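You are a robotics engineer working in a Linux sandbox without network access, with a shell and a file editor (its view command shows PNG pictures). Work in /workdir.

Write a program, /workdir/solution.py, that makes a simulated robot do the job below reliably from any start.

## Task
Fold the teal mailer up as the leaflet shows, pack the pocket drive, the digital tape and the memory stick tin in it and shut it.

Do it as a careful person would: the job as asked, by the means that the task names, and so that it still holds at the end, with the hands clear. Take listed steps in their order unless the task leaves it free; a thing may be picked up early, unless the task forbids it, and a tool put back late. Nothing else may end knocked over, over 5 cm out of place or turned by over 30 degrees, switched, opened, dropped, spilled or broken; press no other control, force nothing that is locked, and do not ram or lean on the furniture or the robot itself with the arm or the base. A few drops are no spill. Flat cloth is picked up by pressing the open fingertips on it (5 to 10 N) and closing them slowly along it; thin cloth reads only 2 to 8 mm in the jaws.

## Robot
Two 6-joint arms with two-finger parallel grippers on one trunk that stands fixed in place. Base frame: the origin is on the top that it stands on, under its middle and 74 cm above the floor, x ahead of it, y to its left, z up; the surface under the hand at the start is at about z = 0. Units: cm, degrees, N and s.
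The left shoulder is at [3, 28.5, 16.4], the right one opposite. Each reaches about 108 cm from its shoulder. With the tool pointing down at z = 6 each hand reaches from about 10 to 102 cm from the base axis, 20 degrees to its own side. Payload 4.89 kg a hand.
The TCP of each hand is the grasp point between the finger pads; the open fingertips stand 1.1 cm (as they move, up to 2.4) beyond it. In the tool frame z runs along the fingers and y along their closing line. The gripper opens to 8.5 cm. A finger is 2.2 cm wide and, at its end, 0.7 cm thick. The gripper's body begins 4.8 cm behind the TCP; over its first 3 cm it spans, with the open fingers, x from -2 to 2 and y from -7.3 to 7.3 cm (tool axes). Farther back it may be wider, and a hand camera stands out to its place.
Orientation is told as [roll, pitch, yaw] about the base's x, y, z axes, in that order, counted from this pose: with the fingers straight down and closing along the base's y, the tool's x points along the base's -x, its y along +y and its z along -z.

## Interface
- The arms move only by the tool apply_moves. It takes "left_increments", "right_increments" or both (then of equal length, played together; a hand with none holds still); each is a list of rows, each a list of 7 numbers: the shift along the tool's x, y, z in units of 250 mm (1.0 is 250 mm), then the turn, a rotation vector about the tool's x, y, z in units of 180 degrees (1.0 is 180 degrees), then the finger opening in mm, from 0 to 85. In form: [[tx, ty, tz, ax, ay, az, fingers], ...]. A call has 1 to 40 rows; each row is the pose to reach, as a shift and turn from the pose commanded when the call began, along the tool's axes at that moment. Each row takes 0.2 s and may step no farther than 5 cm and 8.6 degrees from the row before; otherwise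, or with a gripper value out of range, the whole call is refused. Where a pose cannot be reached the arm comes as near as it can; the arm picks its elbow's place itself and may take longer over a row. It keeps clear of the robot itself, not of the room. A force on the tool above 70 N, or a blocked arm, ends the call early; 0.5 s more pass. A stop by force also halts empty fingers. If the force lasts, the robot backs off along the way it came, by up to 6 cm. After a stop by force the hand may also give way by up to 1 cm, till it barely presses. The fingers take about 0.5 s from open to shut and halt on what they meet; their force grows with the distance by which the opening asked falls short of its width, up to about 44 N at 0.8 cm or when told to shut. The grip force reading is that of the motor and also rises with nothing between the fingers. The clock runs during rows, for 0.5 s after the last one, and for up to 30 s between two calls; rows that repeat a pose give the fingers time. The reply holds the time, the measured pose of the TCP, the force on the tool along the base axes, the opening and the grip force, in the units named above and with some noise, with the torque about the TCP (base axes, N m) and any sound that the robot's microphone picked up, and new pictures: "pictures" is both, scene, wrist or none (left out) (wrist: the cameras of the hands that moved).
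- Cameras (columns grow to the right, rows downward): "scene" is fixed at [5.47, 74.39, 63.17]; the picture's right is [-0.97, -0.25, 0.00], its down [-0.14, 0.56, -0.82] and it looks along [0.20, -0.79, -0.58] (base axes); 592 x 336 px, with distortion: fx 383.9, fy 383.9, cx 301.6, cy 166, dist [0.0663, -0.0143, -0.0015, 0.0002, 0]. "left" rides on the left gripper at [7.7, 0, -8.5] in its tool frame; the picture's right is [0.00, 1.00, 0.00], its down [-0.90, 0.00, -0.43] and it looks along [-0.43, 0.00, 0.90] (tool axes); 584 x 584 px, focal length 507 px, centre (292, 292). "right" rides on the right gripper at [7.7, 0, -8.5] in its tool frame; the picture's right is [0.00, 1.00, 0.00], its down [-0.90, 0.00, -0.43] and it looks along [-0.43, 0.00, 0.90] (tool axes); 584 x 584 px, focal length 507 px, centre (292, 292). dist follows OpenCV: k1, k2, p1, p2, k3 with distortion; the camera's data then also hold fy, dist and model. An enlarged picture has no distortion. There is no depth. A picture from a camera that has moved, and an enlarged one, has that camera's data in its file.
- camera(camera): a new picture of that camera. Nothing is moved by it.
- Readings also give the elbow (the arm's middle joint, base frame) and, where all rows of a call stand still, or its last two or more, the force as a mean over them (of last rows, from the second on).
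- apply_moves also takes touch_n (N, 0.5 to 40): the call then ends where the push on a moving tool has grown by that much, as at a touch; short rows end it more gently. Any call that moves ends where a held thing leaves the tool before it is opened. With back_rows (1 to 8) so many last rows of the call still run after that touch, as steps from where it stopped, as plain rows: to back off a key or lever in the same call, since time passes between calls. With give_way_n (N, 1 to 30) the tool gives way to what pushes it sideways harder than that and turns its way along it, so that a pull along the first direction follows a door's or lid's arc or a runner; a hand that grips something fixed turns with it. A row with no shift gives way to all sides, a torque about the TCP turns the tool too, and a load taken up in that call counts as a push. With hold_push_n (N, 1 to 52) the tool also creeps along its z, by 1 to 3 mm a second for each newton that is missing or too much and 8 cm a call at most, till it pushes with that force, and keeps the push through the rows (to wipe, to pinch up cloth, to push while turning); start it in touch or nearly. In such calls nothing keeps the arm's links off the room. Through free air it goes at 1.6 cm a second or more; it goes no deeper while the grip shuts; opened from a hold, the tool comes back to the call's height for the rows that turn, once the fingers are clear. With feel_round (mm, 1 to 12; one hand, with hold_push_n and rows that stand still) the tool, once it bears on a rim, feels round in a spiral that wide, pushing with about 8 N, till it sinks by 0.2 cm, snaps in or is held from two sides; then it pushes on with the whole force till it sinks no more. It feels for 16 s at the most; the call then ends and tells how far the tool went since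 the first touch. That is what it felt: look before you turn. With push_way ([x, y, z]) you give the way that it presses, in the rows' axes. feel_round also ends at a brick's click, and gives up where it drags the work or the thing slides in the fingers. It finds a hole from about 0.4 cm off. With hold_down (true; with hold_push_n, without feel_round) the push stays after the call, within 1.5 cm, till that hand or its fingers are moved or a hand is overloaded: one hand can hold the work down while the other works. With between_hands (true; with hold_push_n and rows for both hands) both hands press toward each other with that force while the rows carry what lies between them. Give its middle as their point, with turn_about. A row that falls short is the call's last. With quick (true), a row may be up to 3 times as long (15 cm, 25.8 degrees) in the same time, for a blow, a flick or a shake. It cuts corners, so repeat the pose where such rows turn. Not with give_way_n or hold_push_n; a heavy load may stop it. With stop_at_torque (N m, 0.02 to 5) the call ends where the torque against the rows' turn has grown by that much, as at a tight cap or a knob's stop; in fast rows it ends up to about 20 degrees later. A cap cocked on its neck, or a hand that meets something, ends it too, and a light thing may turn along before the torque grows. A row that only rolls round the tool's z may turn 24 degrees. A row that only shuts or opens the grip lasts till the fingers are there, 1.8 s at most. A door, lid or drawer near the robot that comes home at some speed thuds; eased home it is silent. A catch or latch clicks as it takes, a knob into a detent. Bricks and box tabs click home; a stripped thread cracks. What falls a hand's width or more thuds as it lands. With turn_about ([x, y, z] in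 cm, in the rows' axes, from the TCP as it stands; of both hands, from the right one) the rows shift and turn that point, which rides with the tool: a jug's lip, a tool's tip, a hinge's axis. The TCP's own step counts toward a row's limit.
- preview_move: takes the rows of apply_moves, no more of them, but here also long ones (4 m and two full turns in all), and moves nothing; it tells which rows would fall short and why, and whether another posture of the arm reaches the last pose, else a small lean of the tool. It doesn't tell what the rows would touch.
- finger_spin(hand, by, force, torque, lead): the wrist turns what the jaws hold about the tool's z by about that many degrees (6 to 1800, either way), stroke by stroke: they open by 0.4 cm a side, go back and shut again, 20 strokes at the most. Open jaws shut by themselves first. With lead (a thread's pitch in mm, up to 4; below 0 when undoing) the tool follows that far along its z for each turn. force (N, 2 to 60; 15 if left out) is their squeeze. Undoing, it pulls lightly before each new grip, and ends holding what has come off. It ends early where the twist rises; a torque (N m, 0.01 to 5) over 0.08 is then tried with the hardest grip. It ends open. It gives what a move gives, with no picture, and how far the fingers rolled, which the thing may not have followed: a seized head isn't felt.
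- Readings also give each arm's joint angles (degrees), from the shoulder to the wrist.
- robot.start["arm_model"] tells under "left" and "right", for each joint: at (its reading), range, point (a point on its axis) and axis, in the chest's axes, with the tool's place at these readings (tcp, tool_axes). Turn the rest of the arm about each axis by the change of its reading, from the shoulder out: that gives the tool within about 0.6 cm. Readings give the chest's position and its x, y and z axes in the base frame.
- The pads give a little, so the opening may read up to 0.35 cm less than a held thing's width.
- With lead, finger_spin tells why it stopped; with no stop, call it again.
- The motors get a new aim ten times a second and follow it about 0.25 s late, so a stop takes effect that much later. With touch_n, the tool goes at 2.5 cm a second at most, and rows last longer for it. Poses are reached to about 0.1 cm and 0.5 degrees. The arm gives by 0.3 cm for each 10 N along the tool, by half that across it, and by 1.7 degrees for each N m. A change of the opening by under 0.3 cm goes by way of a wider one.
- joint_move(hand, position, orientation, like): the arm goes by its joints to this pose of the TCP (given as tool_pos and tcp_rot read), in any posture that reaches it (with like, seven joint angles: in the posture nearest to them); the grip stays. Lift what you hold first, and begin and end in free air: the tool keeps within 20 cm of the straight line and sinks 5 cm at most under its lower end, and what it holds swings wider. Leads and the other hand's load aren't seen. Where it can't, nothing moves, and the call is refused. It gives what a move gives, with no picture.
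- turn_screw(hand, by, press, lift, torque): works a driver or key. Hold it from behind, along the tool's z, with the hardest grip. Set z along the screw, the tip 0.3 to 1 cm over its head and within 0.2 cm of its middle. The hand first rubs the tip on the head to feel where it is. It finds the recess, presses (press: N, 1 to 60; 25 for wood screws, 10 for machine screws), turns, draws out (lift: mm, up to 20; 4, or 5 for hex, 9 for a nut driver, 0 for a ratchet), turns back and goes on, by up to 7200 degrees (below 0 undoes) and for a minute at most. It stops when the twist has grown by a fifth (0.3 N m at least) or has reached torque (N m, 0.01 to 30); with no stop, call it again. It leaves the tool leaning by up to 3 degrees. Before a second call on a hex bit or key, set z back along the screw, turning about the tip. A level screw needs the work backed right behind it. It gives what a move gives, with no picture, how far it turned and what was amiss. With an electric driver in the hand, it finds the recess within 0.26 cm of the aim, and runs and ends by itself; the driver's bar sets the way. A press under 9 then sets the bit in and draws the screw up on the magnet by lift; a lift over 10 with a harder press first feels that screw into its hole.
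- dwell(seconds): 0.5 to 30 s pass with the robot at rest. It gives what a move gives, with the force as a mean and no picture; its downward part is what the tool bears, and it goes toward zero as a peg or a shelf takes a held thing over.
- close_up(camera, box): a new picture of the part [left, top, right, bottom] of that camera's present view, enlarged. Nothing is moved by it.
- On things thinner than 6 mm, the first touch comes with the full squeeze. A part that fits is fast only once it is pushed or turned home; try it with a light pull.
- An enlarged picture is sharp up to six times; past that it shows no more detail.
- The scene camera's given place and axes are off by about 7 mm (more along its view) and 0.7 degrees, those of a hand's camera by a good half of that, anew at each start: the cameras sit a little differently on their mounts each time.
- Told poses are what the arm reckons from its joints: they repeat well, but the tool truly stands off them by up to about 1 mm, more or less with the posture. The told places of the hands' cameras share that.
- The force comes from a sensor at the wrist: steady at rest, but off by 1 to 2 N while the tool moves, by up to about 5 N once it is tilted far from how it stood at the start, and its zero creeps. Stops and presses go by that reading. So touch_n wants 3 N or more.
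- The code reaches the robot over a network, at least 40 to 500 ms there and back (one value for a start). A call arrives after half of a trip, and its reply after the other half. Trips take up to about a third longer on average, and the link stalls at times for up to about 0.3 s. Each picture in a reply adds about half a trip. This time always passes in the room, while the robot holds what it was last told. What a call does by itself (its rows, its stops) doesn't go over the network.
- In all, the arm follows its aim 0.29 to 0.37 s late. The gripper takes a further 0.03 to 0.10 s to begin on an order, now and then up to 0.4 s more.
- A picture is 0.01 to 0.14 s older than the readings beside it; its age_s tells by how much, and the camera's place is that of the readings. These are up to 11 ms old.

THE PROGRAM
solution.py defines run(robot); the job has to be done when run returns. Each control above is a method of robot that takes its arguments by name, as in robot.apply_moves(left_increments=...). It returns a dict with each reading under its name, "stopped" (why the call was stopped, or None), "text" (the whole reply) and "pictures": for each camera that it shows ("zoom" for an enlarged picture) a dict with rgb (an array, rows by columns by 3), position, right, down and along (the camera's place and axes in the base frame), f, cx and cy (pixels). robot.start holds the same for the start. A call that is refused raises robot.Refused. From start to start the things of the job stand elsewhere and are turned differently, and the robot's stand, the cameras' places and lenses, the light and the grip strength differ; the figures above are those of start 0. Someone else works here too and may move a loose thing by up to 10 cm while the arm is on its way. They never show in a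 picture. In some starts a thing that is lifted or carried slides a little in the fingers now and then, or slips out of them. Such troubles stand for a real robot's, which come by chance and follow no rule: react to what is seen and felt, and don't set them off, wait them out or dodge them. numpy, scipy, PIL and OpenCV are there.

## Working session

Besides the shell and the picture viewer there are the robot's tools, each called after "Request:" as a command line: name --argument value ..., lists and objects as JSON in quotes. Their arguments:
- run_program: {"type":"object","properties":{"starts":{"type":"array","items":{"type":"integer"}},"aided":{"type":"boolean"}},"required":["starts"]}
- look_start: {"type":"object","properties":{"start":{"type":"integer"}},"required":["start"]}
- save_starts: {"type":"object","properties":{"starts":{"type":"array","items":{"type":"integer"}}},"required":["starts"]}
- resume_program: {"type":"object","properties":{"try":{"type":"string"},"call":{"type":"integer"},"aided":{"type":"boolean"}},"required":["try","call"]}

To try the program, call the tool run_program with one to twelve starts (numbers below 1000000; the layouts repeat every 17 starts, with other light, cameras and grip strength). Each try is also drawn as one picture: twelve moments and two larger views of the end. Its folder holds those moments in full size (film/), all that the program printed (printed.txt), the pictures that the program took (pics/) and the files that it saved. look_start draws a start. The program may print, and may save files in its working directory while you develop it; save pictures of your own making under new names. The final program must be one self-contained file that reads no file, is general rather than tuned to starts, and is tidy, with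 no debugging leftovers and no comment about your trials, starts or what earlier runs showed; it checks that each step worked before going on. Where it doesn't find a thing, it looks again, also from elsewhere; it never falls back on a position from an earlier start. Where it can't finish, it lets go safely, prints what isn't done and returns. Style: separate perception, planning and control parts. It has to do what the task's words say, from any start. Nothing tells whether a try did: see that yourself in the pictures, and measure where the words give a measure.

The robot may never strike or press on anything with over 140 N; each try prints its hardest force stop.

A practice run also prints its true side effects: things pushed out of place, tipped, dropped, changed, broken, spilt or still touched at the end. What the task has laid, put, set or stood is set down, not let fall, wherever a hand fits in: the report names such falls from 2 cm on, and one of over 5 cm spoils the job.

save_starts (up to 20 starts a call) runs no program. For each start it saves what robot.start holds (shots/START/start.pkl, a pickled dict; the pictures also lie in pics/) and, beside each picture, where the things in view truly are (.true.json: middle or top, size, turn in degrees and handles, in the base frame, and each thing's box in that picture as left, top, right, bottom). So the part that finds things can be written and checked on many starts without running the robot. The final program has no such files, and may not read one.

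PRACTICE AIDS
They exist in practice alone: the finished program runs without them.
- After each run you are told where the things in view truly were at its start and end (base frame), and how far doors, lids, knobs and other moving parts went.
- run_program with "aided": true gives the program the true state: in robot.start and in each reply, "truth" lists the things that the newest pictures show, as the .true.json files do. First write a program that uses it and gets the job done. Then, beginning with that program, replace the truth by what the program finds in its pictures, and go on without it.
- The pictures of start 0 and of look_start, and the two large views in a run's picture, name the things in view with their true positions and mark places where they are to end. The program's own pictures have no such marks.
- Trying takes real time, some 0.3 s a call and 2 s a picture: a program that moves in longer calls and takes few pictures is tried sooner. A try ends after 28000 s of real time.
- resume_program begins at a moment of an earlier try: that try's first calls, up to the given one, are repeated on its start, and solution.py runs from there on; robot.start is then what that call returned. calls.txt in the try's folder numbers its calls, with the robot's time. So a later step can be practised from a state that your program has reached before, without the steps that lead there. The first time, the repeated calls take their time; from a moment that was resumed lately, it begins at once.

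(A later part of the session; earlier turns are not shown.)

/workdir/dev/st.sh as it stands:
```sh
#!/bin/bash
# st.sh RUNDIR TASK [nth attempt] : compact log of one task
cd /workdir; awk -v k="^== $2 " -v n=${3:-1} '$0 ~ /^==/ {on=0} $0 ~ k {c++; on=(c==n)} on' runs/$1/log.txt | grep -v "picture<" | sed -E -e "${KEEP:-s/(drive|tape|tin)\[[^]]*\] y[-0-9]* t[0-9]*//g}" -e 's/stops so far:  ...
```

```bash
cd /workdir && cat src/50_steps.py
```

```text
# ======================================================================================
# Steps
# ======================================================================================

SETTING_TIME = 3.6           # seconds for which a crease is held, so that it takes a set
DRAG_YIELD = 0.55            # the share of the fingers' way by which a dragged blank follows
EDGE_PRELOAD = 0.6           # a fingertip aims this far into an edge, to hold it by friction
ITEM_LEAN = 28.0
LIFT_SLANT = 5.0             # items rise aslant, in case they lie against an arm's bulging foot
CARRY_HEIGHT = 10.7
ENTRY_U, ENTRY_V = 21, -4    # items come in from the side, ahead of the overhanging tuck
STACK_V = 0.9                # the stack is set against the back wall, to leave room for the tuck


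def chain_contact(links, folds, lean, inset):
    """Where a fingertip must be (distance out from the first crease, height) to hold a chain of
    panels at these folds from outside, `inset` from the chain's free edge."""
    slopes = np.cumsum(folds)
    edge = sum(link * heading(slope) for link, slope in zip(links, slopes)) + [0, CARD / 2]
    edge = edge + CARD / 2 * heading(slopes[-1] - 90)
    return edge - inset * heading(max(slopes[-1], 90 - lean))


class Pusher:
    """A shut hand that works with its narrow side in an upright plane across a crease."""

    def __init__(self, hand, frame, out, crease, along=0.0, camera=1):
        self.hand, self.frame, self.out, self.camera = hand, frame, np.array(out, float), camera
        self.origin = self.out * crease + np.abs(self.out[::-1]) * along

    def pose(self, reach, z, lean=0.0, speed=22.0):
        return hand_pose(self.hand, self.frame, [*(self.origin + self.out * reach), z], self.camera * self.out,
                         self.out * lean, speed=speed, contact=(-self.camera * FINGER_HALF_WIDTH, 0, 0))

    def where(self, pose):
        corner = self.frame.from_base(pose.tip - self.camera * FINGER_HALF_WIDTH * pose.rot[:, 0])
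        return (corner[:2] - self.origin) @ self.out, corner[2]


def touching(hand, frame, panel, spot, folds, camera, lean, speed=8.0):
    """The pose in which the shut fingertips just touch that spot of a panel's outer face."""
    point = on_panel(panel, *spot, folds)
    normal = frame.rot @ (on_panel(panel, *spot, folds, outside=CARD / 2 + 1) - point)
    pose = hand_pose(hand, frame, point, camera, lean)
    across = np.abs(normal @ pose.rot)
    return pose.but(normal * (FINGER_HALF_WIDTH * across[0] + PAD * across[1]), speed=speed)


def press_on(hands, hand, frame, spot, camera, lean=(0, 0), entry=(0, 0)):
    """Sets a shut fingertip on the card and holds it down. Returns the hand's way out."""
    pose = hand_pose(hand, frame, (*spot, CARD + 0.35), camera, lean)
    way = [pose.but((*frame.direction(entry), 0), z=10), pose.but(z=9)]
    hands.travel({hand: way})
    hands.confirm(hand)
    hands.move({hand: [pose.but(z=2, speed=14), pose.but(speed=7)]})
    hands.press_down(hand, 30)
    hands.confirm(hand)
    return way[::-1]


def press_on_floor(hands, hand, frame):
    s = SIGN[hand]
    return press_on(hands, hand, frame, (6.5 * s, -0.7), (s, 0), entry=(9 * s, -1.5))


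def handle(hand, frame, z=1.2, grip=0.0, v=-FLOOR_V, speed=22.0):
    """The pose of a hand that holds the front wall."""
    return hand_pose(hand, frame, (4 * SIGN[hand], v, z), (SIGN[hand], 0), grip=grip, speed=speed)


def take_handle(hands, hand, frame):
    hands.travel({hand: [handle(hand, frame, 9, 46, -6.7)]})
    hands.confirm(hand)
    hands.move({hand: [handle(hand, frame, 5, 46, -6.7, 12), handle(hand, frame, grip=46, speed=8)] + [handle(hand, frame)] * 4})
    hands.expect(0.08 < hands.width(hand) < 0.8, 'the front wall is not between the fingers')


def leave_handle(pose):
    return [pose.but(grip=30)] * 2 + [pose.but(z=11, grip=30)]


def side_hold(hand, frame, z=1.4, grip=0.0, v=0.0, speed=22.0):
    """The pose of a hand that holds its own side's double wall."""
    return hand_pose(hand, frame, (SIGN[hand] * 9.48, v, z), (0, -1), (0, -15), grip, speed)


def hold_side(hands, hand, frame):
    """Takes the hand's own double wall lightly between the fingers. Returns the way out."""
    over = side_hold(hand, frame, 9.5, 28, -4.7)
    way = [over.but(frame.rot @ (6 * SIGN[hand], -1, 1)), over]
    hands.travel({hand: way})
    hands.confirm(hand)
    hands.move({hand: [side_hold(hand, frame, 4, 28, -3.2, 10)] + [side_hold(hand, frame, 4, 7, -3.2)] * 3})
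    hands.expect(0.8 < hands.width(hand) < 1.6, 'the side wall is not between the fingers')
    return [side_hold(hand, frame, 4, 28, -3.2)] * 2 + way[::-1]


def handle_frame(hand, frame, folds):
    """A finished tray is held farther out and higher up, clear of what may be packed in it."""
    return frame.shifted(2.3 * SIGN[hand], 0, 3) if 'left inner' in folds else frame


def slide_by_handle(hands, hand, mailer, route):
    take_handle(hands, hand, handle_frame(hand, mailer.frame, mailer.folds))
    path = [hands.aim[hand]]
    for place in route:
        pose = handle(hand, handle_frame(hand, place, mailer.folds))
        path.append(pose.but(yaw=wrap(pose.yaw, path[-1].yaw), speed=7))
    hands.move({hand: path})
    hands.move({hand: leave_handle(path[-1])})


def drag_blank(hands, frame, goal):
    """Drags the flat blank toward `goal` with two fingertips. They slip on it, so they go farther than it is to."""
    v = np.clip(frame.from_base((36, frame.xy[1], 0))[1], -3, 16)
    starts, ends = {}, {}
    for hand, s in SIGN.items():
        spot = frame.to_base((0, v, CARD)) - (0, 7.5 * s, 0)
        way = goal.to_base(frame.from_base(spot)) - spot
        slip = way * (1 / DRAG_YIELD - 1 + 0.5 / (np.linalg.norm(way) + 0.1)) / 2
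        starts[hand] = Pose(spot - slip, 90 * s, (0, -8 * s))
        ends[hand] = starts[hand].but(way + 2 * slip)
    seconds = max(np.linalg.norm(ends[hand].tip - starts[hand].tip) for hand in HANDS) / 2.4
    hands.travel({hand: [pose.but(z=3), pose.but(z=CARD + 0.35, speed=7)] for hand, pose in starts.items()})
    hands.move({hand: [pose] * 5 + [pose.but((ends[hand].tip - pose.tip) * (1, 1, 0) * part)
                                    for part in np.linspace(0, 1, int(seconds / ROW_SECONDS) + 2)]
                for hand, pose in hands.aim.items()}, hold_push_n=10)
    hands.move({hand: [pose.but(z=8, speed=12)] for hand, pose in hands.aim.items()})


def lift_edge(hands, pusher, edge, panel, top):
    """Catches a flat panel's free edge with the side of a fingertip and swings it up to `top`.
    If the edge gets away, it stays a little raised, and a second stroke takes it from beneath."""
    hand, parts = pusher.hand, np.linspace(0, 1, round(top / 9) + 1)
    swing = [panel * (heading(top * part) - (1, 0)) for part in parts]
    hands.move({hand: [pusher.pose(edge + 0.8, 2), pusher.pose(edge + 0.8, 0.25, speed=8)]})
    hands.feel(hand, (0, 0, -0.7), 0.25, 3)
    unloaded, ground = hands.force(hand), pusher.where(hands.at(hand))[1]
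    if hands.feel(hand, (*pusher.frame.direction(-1.8 * pusher.out), 0), 0.45, 6):
        edge = pusher.where(hands.at(hand))[0]
        hands.move({hand: [pusher.pose(edge - EDGE_PRELOAD * k / 2, ground) for k in (1, 2)]
                    + [pusher.pose(edge - EDGE_PRELOAD + out - 0.3 * part, ground + up) for part, (out, up) in zip(parts, swing)]})
        if hands.loaded(hand, unloaded):
            return
    hands.move({hand: [pusher.pose(edge + 1, hands.aim[hand].tip[2]), pusher.pose(edge + 1, 0.3, speed=8)]
                + [pusher.pose(edge - EDGE_PRELOAD + out, max(ground + 0.2, up - 0.9), speed=5) for out, up in swing]})


def raise_front_wall(hands, mailer, hand, u, holder_camera):
    """Card springs back, so each wall is bent far past square and held there for a while."""
    pusher = Pusher(hand, mailer.frame, (0, -1), FLOOR_V, u)

    def at(fold, inset, lean, speed):
        return pusher.pose(*chain_contact([WALL], [fold], 20, inset), lean, speed)

    way_out = press_on(hands, OTHER[hand], mailer.frame, (u, 9), (holder_camera, 0.3), (0, 10))
    hands.travel({hand: [pusher.pose(WALL + 0.8, 10), pusher.pose(WALL + 0.8, 5)]})
    lift_edge(hands, pusher, WALL, WALL, 70)
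    hands.move({hand: [pusher.pose(WALL + 1, 7, 10), pusher.pose(WALL + 0.3, 1.2, 20, 10)]
                + [at(fold, 2.4, 20, 7) for fold in (32, 45, 60, 75, 90)]
                + [at(112, 2, 15, 7), at(135, 1.5, 10, 7), at(160, 1.4, 0, 0.7)]})
    hands.wait(SETTING_TIME)
    hands.move({hand: [at(fold, 1.5, 10, 10) for fold in (135, 110, 85)] + [pusher.pose(2, 11)]})
    hands.move({OTHER[hand]: way_out})


def press_on_strip(hands, hand, frame):
    s = SIGN[hand]
    return press_on(hands, hand, frame, (18.5 * s, 2), (s, 0), (15 * s, 0))


def lift_lid(hands, mailer, hand):
    """The other hand lifts the tuck's edge, so that this one gets under it from the side and
    swings it up, with the lid and the back wall."""
    frame, s, other, reach = mailer.frame, SIGN[hand], OTHER[hand], WALL + LID + TUCK
    pusher = Pusher(other, frame, (0, 1), FLOOR_V, 2.5 * s, camera=-1)

    def beside(u, z, speed=22):
        return hand_pose(hand, frame, (s * u, 29, z), (s, 0), (35 * s, 0), speed=speed, contact=(FINGER_HALF_WIDTH, 0, 0))

    def under(back, lid=11, speed=8):
        point = on_panel('tuck', 8.25 * s, 29.2, {'back': back, 'lid': lid, 'tuck': 35})
        depth = np.interp(back, (6, 15, 40), (3, 3.5, 3.3))
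        return hand_pose(hand, frame, point, (s, 0), (35 * s, 0), speed=speed, contact=(-FINGER_HALF_WIDTH, 0, -depth))

    def behind(back, lid=11, speed=8):
        return touching(hand, frame, 'tuck', (6.3 * s, 26.4), {'back': back, 'lid': lid, 'tuck': 34}, (s, 0), (35 * s, 0), speed)

    take_handle(hands, hand, frame)
    hands.confirm(hand)
    hands.move({hand: [handle(hand, frame, 0.95)]})
    hands.travel({other: [pusher.pose(reach + 0.8, 6)]})
    lift_edge(hands, pusher, reach, TUCK, 61)
    hands.move({other: [pusher.pose(reach + 0.3, 7), pusher.pose(reach - 2, 12)]})
    way_out = press_on_strip(hands, other, frame)
    hands.move({hand: leave_handle(handle(hand, frame)) + [beside(12, 10), beside(12, 2), beside(12, 0.2, 8)]})
    hands.move({hand: [beside(11.5, 0.15, 3), beside(8.8, 0.15, 3)]})
    hands.move({hand: [under(6, 6, 6)] + [under(back) for back in (15, 28, 40)] + [behind(back) for back in (58, 72, 86, 100, 112)]})
    hands.wait(SETTING_TIME / 2)
    hands.move({hand: [behind(*angles, 14) for angles in ((100, 7), (85, 4), (70, 2), (55, 0), (42, 0))]
                + [behind(42, 0).but(frame.rot @ (6 * s, 0, 8))]})
    hands.move({other: way_out})


def raise_back_wall(hands, mailer, hand):
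    """The fingertip slides down behind the lid to the back wall, and bends that over."""
    frame = mailer.frame

    def behind(panel, v, back, lid=0, speed=8, lean=15):
        point = on_panel(panel, 3 * SIGN[hand], v, {'back': back, 'lid': lid})
        return hand_pose(hand, frame, point, (0, 1), (0, lean), speed=speed, contact=(-FINGER_HALF_WIDTH, 0, 0))

    way_out = press_on_strip(hands, OTHER[hand], frame)
    hands.travel({hand: [behind('lid', 28, 38, speed=22)]})
    hands.move({hand: [behind('lid', 23.5, 45), behind('lid', 23.5, 62), behind('lid', 23.5, 78, 4), behind('lid', 21, 88, 6),
                       behind('lid', 15, 98, 5), behind('back', 11.6, 110)]})
    hands.move({hand: [behind('back', 11.6, 122), behind('back', 11.7, 135, lean=10), behind('back', 11.8, 160, 0, 0.7, 5)]})
    hands.wait(SETTING_TIME)
    hands.move({hand: [behind('back', 11.6, back, speed=10) for back in (135, 115, 95, 75)] + [behind('lid', 20, 75, speed=20)]})
    hands.move({OTHER[hand]: way_out})


def ear_paths(hand, frame, wall):
    """The way in, which bends an ear well past square, and the way out. At the back wall the
    hand leans outward and forward, to pass the lid's wing."""
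    s, w, name = SIGN[hand], 1 if wall == 'back' else -1, f'{hand} {wall} ear'

    def stance(fold):
        if wall == 'front':
            return (0, -1), (s * np.interp(fold, (0, 70), (-10, 20)), np.interp(fold, (0, 70), (0, 6)))
        part = np.interp(fold, (0, 70), (0, 1))
        return heading(-30 - 15 * part) * (s, 1), (s * (43 - 7 * part), np.interp(fold, (-40, 0, 70), (-10, 0, -15)))

    def free(u, v, z, fold, speed=22):
        return hand_pose(hand, frame, (s * u, w * v, z), *stance(fold), speed=speed)

    def at(fold, speed=8):
        spot = (s * (EAR_U + 4.4), w * (FLOOR_V + 2.2))
        return touching(hand, frame, name, spot, {wall: 90, name: fold}, *stance(fold), speed)

    approach = [free(19.5, 4, 7, 0), free(18, 11.7, 4, -40)] if wall == 'back' else [free(13.4, 11.7, 10, 0)]
    sweep = [at(fold) for fold in (0, 20, 40, 60, 80, 100, 120, 135, 148)]
    leave = [at(fold, 12) for fold in (120, 100, 80, 65)] + [free(15.5, 3, 3.5, 35), free(17, 3, 9, 20)]
    return approach + [free(13.4, 11.6, 2.6, -40, 15)] + sweep, leave


def squaring_path(hand, frame):
    """Pushes the back wall upright by the lid's wing."""
    s = SIGN[hand]
    push = touching(hand, frame, hand + ' wing', (13.3 * s, 19.5), {'back': 90, 'lid': 5, hand + ' wing': 5},
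                    heading(-30) * (s, 1), (43 * s, 15), 4)
    way = [push.but(frame.rot @ (u * s, v, z)) for u, v, z in ((6, -2, -3), (6, 4.5, 0), (0, 4.5, 0))]
    return way + [push] * 3 + way[::-1]


def fold_ears(hands, mailer, hand, last):
    """Bending the ears leaves their walls leaning outward, with the ears in the way of the side
    walls. So after the last of them, both walls are set upright again."""
    frame = mailer.frame
    way_out = press_on_floor(hands, OTHER[hand], frame)
    for wall, go in (('back', hands.travel), ('front', hands.move)):
        bend, leave = ear_paths(hand, frame, wall)
        go({hand: bend})
        hands.wait(SETTING_TIME)
        hands.move({hand: leave + (squaring_path(hand, frame) if last and wall == 'back' else [])})
    hands.move({OTHER[hand]: way_out})
    if last:
        take_handle(hands, hand, frame)
        hands.wait(SETTING_TIME)
        hands.move({hand: leave_handle(hands.aim[hand])})


def roll_paths(hand, frame, bend):
    """The inner finger swings up the strip, which is bent by `bend` already, and bends it over;
    the outer one comes down behind it."""
    s = SIGN[hand]

    def jaws(folds, spot, lean=0, grip=None, spare=0.0, speed=6):
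        slopes = np.cumsum(folds)
        out, z = sum(link * heading(slope) for link, slope in zip((WALL, WALL_TOP, spot, 0.8), (*slopes, slopes[-1] - 90)))
        if grip is None:
            grip, speed = 10 * (CARD / 2 + spare - out - 0.55), 3
        return hand_pose(hand, frame, (s * (FLOOR_U + out), -0.8, z + CARD / 2), (0, -1), (s * lean, 0), grip, speed,
                         contact=(0, s * (grip / 20 + 0.55), finger_length(grip) - TIP - 0.55))

    swing = [jaws((0, 0, 20), 9.5, 25, 0, speed=20), jaws((0, 0, 25), 6.5, 25, 0, speed=10), jaws((0, 0, 42), 5, 25, 0)]
    swing += [jaws((outer, 8, bend - 8), 4.6, lean, grip) for outer, lean, grip in (
        (2, 25, 0), (20, 20, 0), (40, 14, 0), (50, 11, 10), (60, 8, 22), (70, 5, 35), (80, 2, 48), (88, 0, 58), (94, 0, 66))]
    roll = [jaws(folds, 4.35, spare=spare) for folds, spare in (
        ((92, 15, 75), 2.6), ((91, 20, 90), 2.2), ((90, 20, 105), 0.3), ((90, 25, 120), 0), ((90, 42, 122), 0), ((90, 58, 120), 0))
        if sum(folds) > 94 + bend]
    return swing, roll


def roll_side(hands, mailer, hand, hold):
    """Stands the outer wall up, rolls the inner one over the ears and presses its tabs home."""
    frame, reach = mailer.frame, WALL + WALL_TOP + INNER_WALL
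    pusher = Pusher(hand, frame, (SIGN[hand], 0), FLOOR_U, -0.8)
    bend = sum(mailer.folds.get(f'{hand} {panel}', 0) for panel in ('top', 'inner'))
    over = side_hold(hand, frame, 9.5, 28, -2.5, 12)
    beside = side_hold(hand, frame, 11, 28, -5).but(frame.rot @ (6 * SIGN[hand], 0, 0))
    way_out = hold(hands, OTHER[hand], frame)
    if bend < 150:
        hands.travel({hand: [pusher.pose(reach + 0.8, 6)]})
        if bend < 60:
            lift_edge(hands, pusher, reach, INNER_WALL, 64)
        swing, roll = roll_paths(hand, frame, np.clip(bend, 64, 110))
        hands.move({hand: [pusher.pose(reach + 0.6, 7, 15)] + swing})
        hands.knead(hand, roll + [side_hold(hand, frame, 2.4, 14, speed=4)])
    else:
        hands.travel({hand: [beside, over]})
    for _ in range(3):
        for opening in (7, 14):
            hands.knead(hand, [side_hold(hand, frame, 1.3, hands.aim[hand].grip, speed=4)])
            hands.expect(hands.grip(hand, opening) > 0.8, 'the side wall is not between the fingers')
            hands.knead(hand, [side_hold(hand, frame, -0.1, opening, speed=1)])
            hands.press_down(hand, 36 if hands.clicks else 44, 10)
        if hands.clicks:
            break
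    hands.move({hand: [side_hold(hand, frame, 1.6, 14, speed=4), over, beside]})
    hands.move({OTHER[hand]: way_out})
    hands.expect(hands.clicks, 'the tabs did not click home')


def item_hold(hand, frame, name, z, shut=False, speed=22.0):
    """The pose of a hand across an item in `frame`. It leans toward -v, to fit in under the tuck."""
    width = 10 * ITEMS[name][1]
    return hand_pose(hand, frame, (0, 0.1, z), (0, -1), (0, -ITEM_LEAN), 0 if shut else width + 14, speed,
                     contact=(0, 0, finger_length(width) - TIP))


def holds_item(hands, hand, name):
    return hands.aim[hand].grip == 0 and abs(hands.width(hand) - ITEMS[name][1]) < 0.4


def carry(hands, hand, name, stops, speed):
    """Takes a held item through `stops`, each a frame and a height."""
    hands.move({hand: [item_hold(hand, frame, name, z, True, speed) for frame, z in stops + stops[-1:]]})
    hands.expect(holds_item(hands, hand, name), 'it slipped out of the fingers')


def grip_item(hands, hand, item, name):
    """Feels for what the item lies on, and grips it just above that."""
    up = item.rot[:, 2]
    hands.move({hand: [item_hold(hand, item, name, 3.5, speed=12)]})
    hands.expect(not hands.feel(hand, -2.4 * up, 1.5, 8), 'the fingers came down on something')
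    hands.feel(hand, -1.6 * up, 0.5, 4)
    low = hands.aim[hand].but(0.45 * up, speed=3)
    hands.move({hand: [low] + [low.but(grip=0)] * 3})
    hands.expect(holds_item(hands, hand, name), 'it is not between the fingers')


def set_item_down(hands, hand, name, level, way_out):
    """Lowers a held item till it bears on something, lets go and leaves."""
    if not hands.feel(hand, (level + 1.8 - hands.aim[hand].tip[2]) * UP, 1.5, 6):
        hands.feel(hand, -2.4 * UP, 0.6, 4)
    hands.move({hand: [hands.aim[hand].but(grip=way_out[0].grip)] * 2 + way_out})


def put_back(hands, hand, name, route, level):
    nearest = np.argmin([np.linalg.norm(place.to_base(z * UP) - hands.at(hand).tip) for place, z in route])
    carry(hands, hand, name, route[nearest::-1], 12)
    set_item_down(hands, hand, name, level, [item_hold(hand, place, name, z, speed=10) for place, z in route[:2]])


def way_out_of_box(hand, frame, name):
    return [item_hold(hand, frame.shifted(part * SIGN[hand] * ENTRY_U, part * ENTRY_V), name, CARRY_HEIGHT) for part in (0, 0.8)]


def stack_item(hands, mailer, hand, name, _):
    place, level = mailer.frame.shifted(0, STACK_V), stack_level(name)
    carry(hands, hand, name, [(place, CARRY_HEIGHT - 1.5), (place, level + 4.5)], 8)
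    set_item_down(hands, hand, name, level,
                  [item_hold(hand, place, name, CARRY_HEIGHT - 1.5, speed=10)] + way_out_of_box(hand, mailer.frame, name))


def withdraw(hands, frame):
    """Lets go of the card, and takes each hand up and away from the lid; the one that holds the box down goes last."""
    for hand in (hands.working, OTHER[hands.working]):
        pose, is_open = hands.at(hand), hands.width(hand) > 0.1
        u, v, z = frame.from_base(pose.tip)
        loose = pose.but(grip=is_open * max(pose.grip, 28))
        free = pose.but(z=max(z + 1, 6), grip=is_open * max(pose.grip, 60), speed=8)
        raised = free.but(z=max(z + 2, CARRY_HEIGHT), speed=10)
        if z < 25:
            hands.knead(hand, [loose, free, free, raised, raised.but(frame.rot @ (3 * np.sign(u), 3 * np.sign(v - FLOOR_V), 1))])


def fold_wing(hands, mailer, hand):
    frame, s, name = mailer.frame, SIGN[hand], hand + ' wing'

    def at(fold, speed=8):
        folds = {'back': 89, 'lid': -np.interp(fold, (90, 150), (0, 8)), name: fold}
        lean = (s * np.interp(fold, (0, 90, 160), (35, 30, 10)), -np.interp(fold, (0, 90, 160), (-20, 10, 32)))
        spot = (s * (WING_U + 5.0), FLOOR_V + WALL + np.interp(fold, (50, 100), (4.5, 5.3)))
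        return touching(hand, frame, name, spot, folds, heading(np.interp(fold, (0, 60), (-20, -70))) * (s, 1), lean, speed)

    way_out = hold_side(hands, OTHER[hand], frame)
    hands.travel({hand: [at(-30).but(frame.rot @ (s * 6, 0, 0))]})
    stopped = hands.move({hand: [at(fold) for fold in (-30, 0, 20, 40, 60, 80, 100, 120, 140, 150, 158)]})
    hands.expect(not stopped, 'the box gave way')
    hands.wait(SETTING_TIME)
    hands.move({hand: [at(fold, 10) for fold in (140, 120, 100, 80, 60)] + [at(60).but(frame.rot @ (s * 6, -4, 0))]})
    hands.move({OTHER[hand]: way_out})


def crease_tuck(hands, mailer, hand):
    """Bends the tuck by its edge, and only briefly: its spring against the front wall is to keep the lid shut."""
    folds = mailer.folds

    def edge(part, above=0.0, speed=4):
        tuck = folds['tuck'] + part * (108 - folds['tuck'])
        point = on_panel('tuck', 0, FLOOR_V + WALL + LID + TUCK, {**folds, 'lid': folds['lid'] + 3 * part, 'tuck': tuck})
        return hand_pose(hand, mailer.frame, point + (0, np.interp(tuck, (60, 95), (0, 0.3)), above), (0, -1), (0, -12), speed=speed)

    way_out = hold_side(hands, OTHER[hand], mailer.frame)
    hands.travel({hand: [edge(0, 4, 22), edge(0, 0.3, 8)]})
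    hands.move({hand: [edge(part) for part in np.linspace(0.13, 1, 7)]})
    hands.move({hand: [edge(part, 0.5, 8) for part in (0.75, 0.5, 0.25)] + [edge(0.25, 4, 10)]})
    hands.move({OTHER[hand]: way_out})


def lid_jaws(hand, frame, lid, tuck, on_lid, on_tuck):
    """Open jaws astride the tuck's crease, their tips that far from it on the lid and on the tuck."""
    folds, crease = {'back': 87, 'lid': lid, 'tuck': tuck}, FLOOR_V + WALL + LID
    rear, front = on_panel('lid', 0, crease - on_lid, folds), on_panel('tuck', 0, crease + on_tuck, folds)
    grip = 10 * np.linalg.norm(rear - front)
    return hand_pose(hand, frame, (rear + front) / 2, (SIGN[hand], 0), (0, -bearing((rear - front)[1:])), grip, 6,
                     contact=(0, 0, finger_length(grip) - TIP))


def shut_lid(hands, mailer, hand):
    """Holds the tuck bent until it is well behind the front wall; the other hand backs the box."""
    frame, s, other = mailer.frame, SIGN[hand], OTHER[hand]
    ajar = mailer.folds['back'] + mailer.folds['lid'] - 87
    backing = touching(other, frame, 'back', (0, FLOOR_V + 1.5), {'back': 85}, (-0.7 * s, 0.7), (-22 * s, 38))
    way_in = [backing.but(frame.rot @ (-13 * s, 3, 3)), backing.but(frame.rot @ (0, 2, 0))]

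    def jaws(lid, *shape):
        return lid_jaws(hand, frame, lid + ajar * max(1 - lid / 56, 0), *shape)

    def on_top(lid, lean, grip, speed=4):
        point = on_panel('lid', 0, FLOOR_V + WALL + LID - 4, {'back': 87, 'lid': lid})
        return hand_pose(hand, frame, point, (s, 0), (0, lean), grip, speed,
                         contact=(0, -s * grip / 20, finger_length(grip) - TIP))

    hands.travel({other: way_in[:1]})
    hands.confirm(other)
    hands.move({other: [way_in[1], backing.but(frame.rot @ (0, -0.45, 0), speed=4)]})
    if mailer.folds['tuck'] < 75:
        hands.travel({hand: [jaws(-8, 40, 1, 6).but(z=28), jaws(-10, 45, 1, 6).but((0, 0, 1.5))]})
        hands.move({hand: [jaws(-5, 54, 1, 5.2), jaws(-3, 65, 1.3, 5), jaws(0, 75, 1.5, 4.8)]})
        hands.knead(hand, [jaws(2, 90, 2, 4.5), jaws(5, 108, 2.5, 4.5), jaws(20, 108, 3, 4.5), jaws(40, 108, 3.5, 4.5),
                           jaws(56, 108, 4, 4.3), jaws(67, 110, 4, 3.9), jaws(76, 100, 4, 3), on_top(77, -18, 55), on_top(78, -5, 62)])
    else:
        hands.travel({hand: [on_top(56, -5, 62, 15)]})
    hands.move({hand: [on_top(85, 8, 66), on_top(90, 12, 66), on_top(94, 12, 66, 1)]})
    hands.wait(SETTING_TIME)
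    hands.move({hand: [on_top(88, 12, 66, 2), on_top(60, 12, 66, 10)], other: way_in[::-1]})
```

```bash
cd /workdir && cat src/60_job.py src/40_control.py
```

```text
# ======================================================================================
# The job
# ======================================================================================

Stage = collections.namedtuple('Stage', 'name step variants folds on_the_way', defaults=[()])
EITHER_HAND = [('left',), ('right',)]
ATTEMPTS, TASK_ATTEMPTS = 4, 7
GOOD_FIT = 0.58

TRAY_STAGES = [
    Stage('front wall', raise_front_wall, list(itertools.product(HANDS, (-6, -3, 3, 6), (-1, 1))),
          {'front': 87, 'left front ear': -25, 'right front ear': -25}),
    Stage('lid up', lift_lid, EITHER_HAND, {'back': 50, 'lid': 0, 'tuck': 31}, [{'back': 113, 'lid': 12}]),
    Stage('back wall', raise_back_wall, EITHER_HAND, {'back': 86, 'left back ear': -17, 'right back ear': -17},
          [{'back': 132}, {'back': 150}]),
    *[Stage(hand + ' ears', fold_ears, [(hand, hand == HANDS[-1])], {hand + ' front ear': 82, hand + ' back ear': 82})
      for hand in HANDS],
    *[Stage(hand + ' side wall', roll_side, [(hand, hold)], {hand + ' outer': 90, hand + ' top': 90, hand + ' inner': 90})
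      for hand, hold in (('right', press_on_floor), ('left', hold_side))],
]
LID_STAGES = [
    *[Stage(hand + ' wing', fold_wing, [(hand,)], {hand + ' wing': 94}) for hand in HANDS],
    Stage('tuck flap', crease_tuck, EITHER_HAND, {'tuck': 54}),
    Stage('lid', shut_lid, EITHER_HAND, {'lid': 98, 'tuck': 86}),
]


def packing(name, item):
    """The stage in which either hand fetches an item, either way round; without one it is in the box already."""
    ways_round = [item, item.shifted(turned=180)] if item else [None]
    return Stage(name, stack_item, list(itertools.product(HANDS, [name], ways_round)), {})


class Scout:
    """Takes the hands' cameras to where they see, and keeps what is known of the scene."""

    def __init__(self, hands):
        self.hands = hands
        self.mounts = {hand: np.zeros(6) for hand in HANDS}
        self.mailer = None           # with the folds of the stages that are done
        self.expected = {}           # the folds of the stage under way
        self.seen = None             # the mailer as the latest views show it
        self.table = None
        self.items, self.views = {}, []

    def view(self, hand):
        poses = {each: self.hands.at(each) for each in HANDS}
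        arms = [arm_balls(each, pose.tip[None], pose.rot[None], [min(85, 10 * self.hands.width(each))])[0][0]
                for each, pose in poses.items()]
        return View(self.hands.picture(hand), hand, self.mounts[hand], np.vstack([TRUNK, *arms]))

    def views_from(self, poses):
        self.hands.travel({hand: [pose] * 2 for hand, pose in poses.items()})
        self.hands.aim_where_they_are()
        return [self.view(hand) for hand in poses]

    def sweep(self):
        """Views of the whole table, with the hands mirrored."""
        return [view for x, y, z, yaw, lean in ((28, 17, 48, 0, 15), (24, 15, 40, 90, 0), (34, 13, 30, 155, 0))
                for view in self.views_from({hand: Pose((x, -s * y, z), s * yaw, (lean, 0), 85) for hand, s in SIGN.items()})]

    def survey(self):
        for _ in range(ATTEMPTS):
            views = self.sweep()
            mailer = search_mailer(views[:4], {})
            mailer = mailer and refine(mailer, views, calibrate=True)
            if mailer and agreement(mailer, views) > 0.8:
                break
        else:
            raise Failure('the flat mailer was not found')
        self.mailer = mailer
        self.items = {name: find_item(views[:2], name, TRAY_FLOOR, (35, 0), 42) for name in ITEMS}
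        self.table = Table(views, mailer, [item for item in self.items.values() if item])

    def look(self):
        """Finds the mailer anew, wherever it has got to, and however far the expected folds have come."""
        for _ in range(ATTEMPTS):
            before = self.mailer.frame
            self.views = self.views_from({hand: watching(hand, before.xy) for hand in HANDS})
            self.seen = track_mailer(self.views, self.mailer, self.expected)
            found = agreement(self.seen, self.views) > GOOD_FIT
            now = self.seen if found else track_mailer(self.sweep()[:4], self.mailer, self.expected)
            self.mailer = self.mailer.moved(now.frame)
            if found and np.linalg.norm(now.frame.xy - before.xy) < 8:
                return
        raise Failure('the mailer was lost from sight')

    def check_folds(self):
        """Makes sure that the expected folds have been made, and from then on counts them as done."""
        self.look()
        for name, fold in self.expected.items():
            if fold > 45:
                now = measure_fold(self.seen, self.views, name)
                self.hands.expect(-12 < now - fold < 25, f'the crease "{name}" stands at {now:.0f} degrees')
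        self.mailer, self.expected = Mailer(self.mailer.frame, {**self.mailer.folds, **self.expected}), {}

    def locate(self, name):
        """Looks for an item in the box, and then all over the table."""
        item = find_item(self.views, name, stack_level(name), self.mailer.frame.xy, 7)
        self.items[name] = item or find_item(self.sweep()[:4], name, TRAY_FLOOR, (35, 0), 42)
        self.hands.expect(self.items[name], 'it is nowhere to be seen')
        if not item:
            self.look()
        return self.items[name]

    def confirm(self, hand):
        """Makes sure, with the other hand's camera, that the mailer is still where `hand` is making for."""
        if self.hands.aim[OTHER[hand]].tip[2] < 25:
            return
        view = self.view(OTHER[hand])
        now = refine(self.seen, [view])
        near = np.linalg.norm(now.frame.xy - self.seen.frame.xy) < 0.7 and abs(now.frame.yaw - self.seen.frame.yaw) < 2.5
        self.hands.expect(near and agreement(now, [view]) > GOOD_FIT, 'the mailer has moved')


class Job:
    """Takes the stages in order, and checks each one before going on."""

    def __init__(self, robot):
        self.hands = Hands(robot)
        self.scout = Scout(self.hands)
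        self.hands.confirm = self.scout.confirm

    def make_room(self, stage, later=()):
        """Slides the mailer to where the stage can be done, and returns how it is to be done there."""
        scout = self.scout
        for needed in (ENOUGH_ROOM, *[LEAST_ROOM] * ATTEMPTS):
            rooms = room_in_place(scout.table, scout.mailer, stage)
            if rooms.max() > needed:
                return stage.variants[rooms.argmax()]
            hand, route = plan_move(scout.table, scout.mailer, stage, later)
            if hand:
                slide_by_handle(self.hands, hand, scout.mailer, route)
                scout.mailer = scout.mailer.moved(route[-1])
                scout.look()
            else:
                self.drag(route, stage)
        raise Failure('the mailer could not be brought to a free spot')

    def drag(self, route, stage):
        scout = self.scout
        for _ in range(7):
            drag_blank(self.hands, scout.mailer.frame, next_stop(scout.mailer.frame, route))
            scout.look()
            if room_in_place(scout.table, scout.mailer, stage).max() > ENOUGH_ROOM:
                return

    def fold(self, stage, later):
        variant = self.make_room(stage, later)
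        self.scout.expected = stage.folds
        stage.step(self.hands, self.scout.seen, *variant)
        self.scout.check_folds()
        self.hands.clicks = 0

    def hover_over(self, hand, name, item):
        """Brings a hand close over an item, and returns the item's frame as it is seen from there."""
        self.hands.travel({hand: [item_hold(hand, item.shifted(v=-LIFT_SLANT), name, 13)]})
        for _ in range(ATTEMPTS):
            self.hands.move({hand: [item_hold(hand, item, name, 6.5)] * 2})
            before, item = item, measure_item(self.scout.view(hand), name, item)
            self.hands.expect(item, 'it is not where it was seen')
            if np.linalg.norm(item.origin - before.origin) < 1.2:
                return item
        raise Failure('it does not stay in one place')

    def reach_for(self, name, item):
        """Takes a hand to an item. Returns that hand and the item's frame."""
        scout = self.scout
        if lies_in_box(scout.mailer.frame, item):
            stage, frame = packing(name, None), scout.mailer.frame
            hand, item = HANDS[room_in_place(scout.table, scout.mailer, stage).argmax()], item.same_way_round(frame)
            self.hands.travel({hand: way_out_of_box(hand, frame, name)[::-1]})
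            return hand, item
        later = [packing(each, scout.items[each]) for each in list(ITEMS)[list(ITEMS).index(name) + 1:] if scout.items[each]]
        hand, _, item = self.make_room(packing(name, item), later + LID_STAGES)
        return hand, self.hover_over(hand, name, item)

    def fetch(self, name, item):
        hands = self.hands
        hand, item = self.reach_for(name, item)
        route = carry_route(self.scout.mailer.frame, item, hand)
        try:
            grip_item(hands, hand, item, name)
            carry(hands, hand, name, route[:2], 8)
            hands.confirm(hand)
            carry(hands, hand, name, route[2:], 18)
            hands.confirm(hand)
            stack_item(hands, self.scout.mailer, hand, name, item)
        finally:
            if holds_item(hands, hand, name):
                put_back(hands, hand, name, route, item.z)

    def pack(self, name):
        scout = self.scout
        for _ in range(ATTEMPTS):
            item = scout.items[name] or scout.locate(name)
            if lies_in_box(scout.mailer.frame, item) and not needs_reseating(scout.mailer.frame, item, name):
                return
            scout.items[name] = None
            self.fetch(name, item)
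            scout.look()
        raise Failure('it does not stay in the box')

    def begin(self):
        self.scout.survey()
        self.scout.look()

    def tasks(self):
        stages = TRAY_STAGES + LID_STAGES
        folding = [('fold the ' + stage.name, self.fold, stage, stages[number + 1:]) for number, stage in enumerate(stages)]
        packing = [('pack the ' + name, self.pack, name) for name in ITEMS]
        return [('find the mailer', self.begin)] + folding[:len(TRAY_STAGES)] + packing + folding[len(TRAY_STAGES):]

    def succeeds(self, words, action, *arguments):
        """Tries a task a few times. After a mishap the hands let go, and the next try begins with a new look."""
        for attempt in range(TASK_ATTEMPTS):
            try:
                if attempt and self.scout.table:
                    self.scout.look()
                action(*arguments)
                return True
            except Failure as trouble:
                print(f'Trying to {words}: {trouble}.')
                with contextlib.suppress(Failure):
                    withdraw(self.hands, self.scout.mailer.frame if self.scout.mailer else BASE)
        return False

    def run(self):
        tasks = self.tasks()
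        while tasks and self.succeeds(*tasks[0]):
            tasks.pop(0)
        print('Not done: ' + ', '.join(task[0] for task in tasks) + '.' if tasks else 'The mailer is packed and shut.')


def run(robot):
    Job(robot).run()
# ======================================================================================
# Control
# ======================================================================================

ROW_SECONDS = 0.2
CEILING = 30.0                              # fingertips pass over everything at this height
ARM_GIVE = np.array([0.015, 0.015, 0.03])   # cm for each newton, along the tool's axes


class Hands:
    """Moves the two hands through waypoints and keeps their latest readings."""

    def __init__(self, robot):
        self.robot = robot
        self.reply = robot.start
        self.aim = {}
        self.unsure = dict.fromkeys(HANDS, False)
        self.clicks = 0
        self.working = HANDS[0]
        self.confirm = lambda hand: None
        for hand in HANDS:
            joints = self.reply[hand + '_joint angles']
            self.aim[hand] = Pose((0, 0, 0), SIGN[hand] * (joints[0] - joints[6]), grip=min(85, self.width(hand) * 10))
            self.aim[hand] = self.at(hand)

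    def at(self, hand):
        pose = Pose.from_reading(self.reply[hand + '_tool_pos'], self.reply[hand + '_tcp_rot'], self.aim[hand].yaw)
        return pose.but(grip=self.aim[hand].grip)

    def force(self, hand):
        return np.array(self.reply[hand + '_contact_force'])

    def loaded(self, hand, unloaded):
        return np.linalg.norm(self.force(hand) - unloaded) > 3.5

    def width(self, hand):
        return self.reply[hand + '_grip_width']

    @staticmethod
    def _row_count(start, goal):
        angle = np.degrees(Rotation.from_matrix(start.rot.T @ start.toward(goal, 0.1).rot).magnitude()) * 10
        way = np.linalg.norm(goal.tip - start.tip)
        return int(np.ceil(max(1, angle / 7.8, way / (goal.speed * ROW_SECONDS) - 1e-6)))

    def _rows(self, paths):
        rows = {hand: [] for hand in paths}
        for hand, path in paths.items():
            for start, goal in zip([self.aim[hand]] + path, path):
                count = self._row_count(start, goal)
                rows[hand] += [start.toward(goal, (k + 1) / count) for k in range(count)]
        length = max(map(len, rows.values()))
        return {hand: poses + poses[-1:] * (length - len(poses)) for hand, poses in rows.items()}

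    def _increments(self, hand, poses):
        rot, tcp = self.aim[hand].rot, self.aim[hand].tcp
        return [[*((pose.tcp - tcp) @ rot / 25).tolist(),
                 *(Rotation.from_matrix(rot.T @ pose.rot).as_rotvec() / np.pi).tolist(), pose.grip] for pose in poses]

    def _note_aim(self, hand, last, pressed):
        """Keeps track of the pose that the robot counts its next rows from."""
        force, pose = self.force(hand), self.at(hand)
        if pressed or self.unsure[hand]:
            self.aim[hand] = last.but(tip=pose.tip - pose.rot @ (ARM_GIVE * (force @ pose.rot)))
            self.unsure[hand] = np.linalg.norm(force) > 2.5
        else:
            self.aim[hand] = last

    def aim_where_they_are(self):
        self.aim = {hand: self.at(hand) for hand in HANDS}

    def _play(self, rows, **options):
        increments = {hand + '_increments': self._increments(hand, poses) for hand, poses in rows.items()}
        try:
            self.reply = self.robot.apply_moves(**increments, **options)
        except self.robot.Refused as refusal:
            raise Failure(f'the robot refused a move ({refusal})') from refusal
        for hand, poses in rows.items():
            self._note_aim(hand, poses[-1], 'hold_push_n' in options)
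            self.working = hand
        stopped, short = self.reply['stopped'], 'out of reach' in self.reply['text']
        self.clicks += self.reply['text'].count('click')
        if stopped or short:
            self.aim_where_they_are()
        self.expect(not short, 'a hand could not get where it had to go')
        self.expect('passed its limit' not in (stopped or ''), 'a hand met something hard')
        return stopped

    def move(self, paths, **options):
        """Runs {hand: [waypoints]}; returns why the robot stopped early, or None."""
        rows = self._rows(paths)
        for first in range(0, len(next(iter(rows.values()))), 40):
            if self._play({hand: poses[first:first + 40] for hand, poses in rows.items()}, **options):
                return self.reply['stopped']
        return None

    def travel(self, paths):
        """Like move, but goes to each first waypoint over the top of everything."""
        over = lambda pose: pose.but(z=max(pose.tip[2], CEILING))
        return self.move({hand: [over(self.aim[hand]), over(path[0])] + path for hand, path in paths.items()})

    def knead(self, hand, waypoints):
        """Runs waypoints with card sliding between the jaws, which the robot may take for a lost hold."""
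        for pose in waypoints:
            for _ in range(3):
                if not self.move({hand: [pose]}):
                    break

    def wait(self, seconds):
        self.reply = self.robot.dwell(seconds=seconds)

    def feel(self, hand, shift, speed, newtons):
        """Creeps along `shift` until something is touched; tells whether it was."""
        return bool(self.move({hand: [self.aim[hand].but(shift, speed=speed)]}, touch_n=newtons))

    def press_down(self, hand, newtons, rows=6):
        """Bears down from just above the card, and goes on doing so till the hand is moved."""
        pose = self.aim[hand]
        self.move({hand: [pose] * rows}, hold_push_n=newtons, hold_down=True, push_way=(-UP @ pose.rot).tolist())

    def grip(self, hand, opening):
        self.move({hand: [self.aim[hand].but(grip=opening)]})
        return self.width(hand)

    @staticmethod
    def expect(condition, trouble):
        if not condition:
            raise Failure(trouble)

    def picture(self, hand):
        return self.robot.camera(camera=hand)['pictures'][hand]
```

```bash
cd /workdir; cp -r src dev/src_042; W=190 dev/st.sh 042_start61 6 | head -60
```

```text
== 6 fold the right side wall call 143 t 373.3
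 PLAN right side wall left (37.0 -10.5 -90) 3.9s
144 travel L(-3.9 -6.8 9.09) g4.64 f(1 0 0) | 
146 take_handle L(-4.0 -6.1 1.28) g0.28 f(0 0 -1) | M[37.0, -0.2] y-95
147 slide_by_handle L(-3.9 -6.1 1.28) g0.28 | M[36.8, -10.5] y-90 B=83
148 slide_by_handle L(-4.0 -6.1 11.07) g3.00 f(1 1 -1) | M[36.9, -10.5] y-90
149 travel L(-22.5 0.1 42.07) g8.52 f(0 0 -1) R(17.5 0.2 42.03) g8.52 | 
 LOOK (36.9 -10.6 -90) err (0.06 0.05) -0.1 ag 0.94 F=90 lfe=82 rfe=82 B=82 L=6 T=22 lbe=84 rbe=83 0.4s
 ROOM ['right'] 3.2
152 travel L(-6.3 -0.6 9.05) f(0 1 -1) | 
154 press_on L(-6.3 -0.5 0.73) | 
155 press_down L(-6.3 -0.5 0.25) f(-7 -6 31) | 
157 travel lf(-7 -6 31) R(26.4 -0.7 6.01) f(1 0 1) | 
158 lift_edge lf(-6 -6 31) R(26.4 -0.6 0.22) f(1 1 2) | 
159 feel lf(-6 -5 31) R(26.4 -0.6 0.02) STOP8 force on the | 
160 feel lf(-6 -5 31) R(25.6 -0.6 0.03) f(2 1 1) STOP13 force on the | 
161 lift_edge lf(-8 -5 31) R(21.0 -0.4 6.14) f(1 0 1) | M[36.9, -10.4] y-91 ro=6 rt=13 ri=52
162 lift_edge lf(-7 -4 31) R(21.3 -0.4 5.19) f(2 0 0) | ro=8 rt=11 ri=50
163 roll_side lf(-8 -2 30) R(9.4 -0.8 9.19) g6.60 f(2 -1 2) | M[37.0, -10.2] y-90 F=89 B=82 rfe=90 rbe=90 ro=90 rt=13
164 knead lf(-8 -2 30) R(9.4 -0.8 7.24) g7.12 f(1 1 3) | ro=89 ri=77
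165 knead lf(-7 -2 30) R(9.3 -0.8 5.99) g6.52 f(1 0 3) | ri=98
166 knead lf(-6 -1 30) R(8.5 -0.8 5.38) g4.16 f(1 0 2) | M[37.0, -10.3] y-90 ro=86 rt=10 ri=116
167 knead lf(-6 -2 30) R(8.7 -0.8 4.32) g3.08 f(-1 0 3) | ro=90 ri=135
168 knead lf(-6 -1 30) R(9.0 -0.8 3.54) g2.44 f(-2 0 0) STOP2 held thing l | rt=32 ri=128
169 knead lf(-5 -1 29) R(9.1 -0.8 3.42) g2.08 f(-4 2 3) | rt=37
170 knead R(9.2 -0.8 3.34) g1.48 f(2 0 0) STOP2 force on the | rt=46 ri=126
 PRINT Trying to fold the right side wall: a hand met something hard.
171 knead R(8.6 -0.8 3.39) g2.80 f(0 0 2) | M[37.0, -10.9] y-90 rt=34 ri=120
172 knead R(8.6 -0.8 6.01) g6.00 f(2 0 0) | rfe=88 rbe=87 ro=77 rt=25 ri=91
173 knead R(8.6 -0.8 6.01) g6.00 f(2 0 0) | 
174 knead R(8.6 -0.8 10.70) g6.00 f(1 0 0) | rfe=86 rbe=82 ro=50 rt=20 ri=73
175 knead R(11.6 -3.8 11.73) g6.00 | 
176 knead L(-6.7 -0.4 0.29) f(0 2 -1) | 
177 knead L(-6.8 -0.4 5.95) f(0 1 -1) | 
178 knead L(-6.8 -0.5 5.92) f(1 1 -1) | 
179 knead L(-6.8 -0.4 10.64) f(0 1 -1) | 
180 knead L(-9.8 -3.4 11.68) f(1 1 0) | 
181 travel L(-23.0 -0.1 41.90) g8.52 f(0 1 -1) R(17.1 -0.0 41.98) g8.52 f(0 1 0) | 
 LOOK (37.0 -11.0 -90) err (0.11 0.01) 0.1 ag 0.93 F=89 lfe=83 rfe=82 B=82 L=5 T=26 lbe=84 rbe=83 ro=51 rt=40 ri=49 0.4s
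```

```bash
cd /workdir && W=190 dev/st.sh 042_start61 6 | sed -n 38,75p; W=190 dev/st.sh 042_start166 6 | head -34; grep -n "^170\b" -A3 runs/042_start61/calls.txt | head; grep -n "passed its limit" runs/042_start61/log.txt | head -3
```

```text
181 travel L(-23.0 -0.1 41.90) g8.52 f(0 1 -1) R(17.1 -0.0 41.98) g8.52 f(0 1 0) | 
 LOOK (37.0 -11.0 -90) err (0.11 0.01) 0.1 ag 0.93 F=89 lfe=83 rfe=82 B=82 L=5 T=26 lbe=84 rbe=83 ro=51 rt=40 ri=49 0.4s
== 6 fold the right side wall call 124 t 318.3
 ROOM ['right'] 1.7
125 travel L(-6.6 -0.6 9.02) | 
127 press_on L(-6.5 -0.6 0.67) | 
128 press_down L(-6.5 -0.6 0.28) f(-2 -6 29) | 
130 travel lf(-2 -6 29) R(26.4 -0.8 5.99) f(0 1 0) | 
131 lift_edge lf(-2 -6 29) R(26.3 -0.7 0.30) f(0 1 0) | 
132 feel lf(-2 -6 28) R(26.3 -0.8 0.02) f(0 1 1) STOP7 force on the | 
133 feel lf(-2 -6 28) R(25.6 -0.7 0.04) f(2 0 0) STOP12 force on the | 
134 lift_edge lf(-7 -7 31) R(21.3 -0.5 6.47) f(5 -2 8) | M[31.0, 12.1] y-91 rt=6 ri=64
135 roll_side lf(-6 -6 31) R(9.3 -0.6 9.23) g6.64 f(1 1 1) | M[31.0, 12.0] y-91 B=83 rfe=90 rbe=90 ro=90 rt=10 ri=56
136 knead lf(-6 -6 30) R(9.3 -0.6 7.31) g7.04 f(0 0 3) | ro=88 rt=12 ri=80
137 knead lf(-6 -6 30) R(9.1 -0.6 5.96) g6.56 f(-1 1 2) | ri=99
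138 knead lf(-6 -5 30) R(8.4 -0.6 5.49) g4.16 f(1 1 2) | rt=10 ri=115
139 knead lf(-6 -6 30) R(8.6 -0.7 4.31) g2.84 f(0 1 1) | ro=90 ri=136
140 knead lf(-5 -6 30) R(8.9 -0.6 3.78) g2.16 f(-2 1 0) STOP2 held thing l | rt=28 ri=131
141 knead lf(-5 -5 30) R(8.9 -0.6 3.72) g2.09 f(-4 1 -1) STOP1 held thing l | rt=30
142 knead lf(-5 -6 30) R(9.1 -0.6 3.44) g2.09 f(-3 1 4) | rt=34
143 knead R(9.2 -0.7 3.37) g1.61 STOP2 force on the | M[31.1, 12.0] y-91 rt=41 ri=128
 PRINT Trying to fold the right side wall: a hand met something hard.
144 knead R(9.0 -0.8 3.42) g2.79 f(0 0 1) | M[31.0, 11.9] y-90 rt=33 ri=124
145 knead R(8.8 -0.8 6.02) g6.01 f(0 1 -1) | M[31.0, 11.6] y-90 rfe=88 rbe=87 ro=76 rt=23 ri=94
146 knead R(8.8 -0.8 6.02) g6.01 f(1 0 -1) | 
147 knead R(9.1 -0.7 10.72) g6.01 f(1 1 -1) | M[31.0, 11.9] y-91 rfe=86 rbe=82 ro=51 rt=18 ri=74
148 knead R(12.1 -3.6 11.72) g6.01 f(0 1 0) | 
149 knead L(-6.4 -0.7 0.34) f(0 0 1) | 
150 knead L(-6.5 -0.7 6.02) f(0 0 -1) | 
151 knead L(-6.5 -0.7 6.01) | 
152 knead L(-6.5 -0.6 10.70) f(0 1 -1) | 
153 knead L(-9.4 -3.7 11.66) | 
154 travel L(-16.1 -0.2 42.00) g8.51 R(24.0 0.6 41.96) g8.51 f(0 0 0) | 
 LOOK (31.1 11.7 -91) err (0.17 0.09) 0.3 ag 0.84 F=89 lfe=83 rfe=82 B=83 L=7 T=28 lbe=82 rbe=83 ro=52 rt=41 ri=51 0.5s
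170:170 436.3 s apply_moves
171-171 437.5 s apply_moves
172-172 438.6 s apply_moves
173-173 439.6 s apply_moves
205:170 knead<roll_side 436.3 R(9.2 -0.8 3.34) g1.48 f(2 0 0) stops so far: 1, the hardest at 70 N stopped in row 2 (left hand): the force on the tool passed its limit at 70 N (the readings are from after the  | rt=46 ri=126
232:193 knead<roll_side 475.6 R(9.0 -0.7 6.95) g3.04 f(1 1 8) stops so far: 2, the hardest at 72 N stopped in row 2 (right hand): the force on the tool passed its limit at 72 N (the readings are from after the | M[37.0, -10.8, 0.2] y-90 t0 rfe=91 rbe=93 ro=50 rt=57 ri=61
260:217 knead<roll_side 515.7 R(10.9 -0.9 6.17) g3.00 f(1 0 1) stops so far: 3, the hardest at 78 N stopped in row 2 (right hand): the force on the tool passed its limit at 78 N (the readings are from after the | M[37.2, -9.0, 0.2] y-90 t0 rfe=87 rbe=83 ro=34 rt=110 ri=4
```

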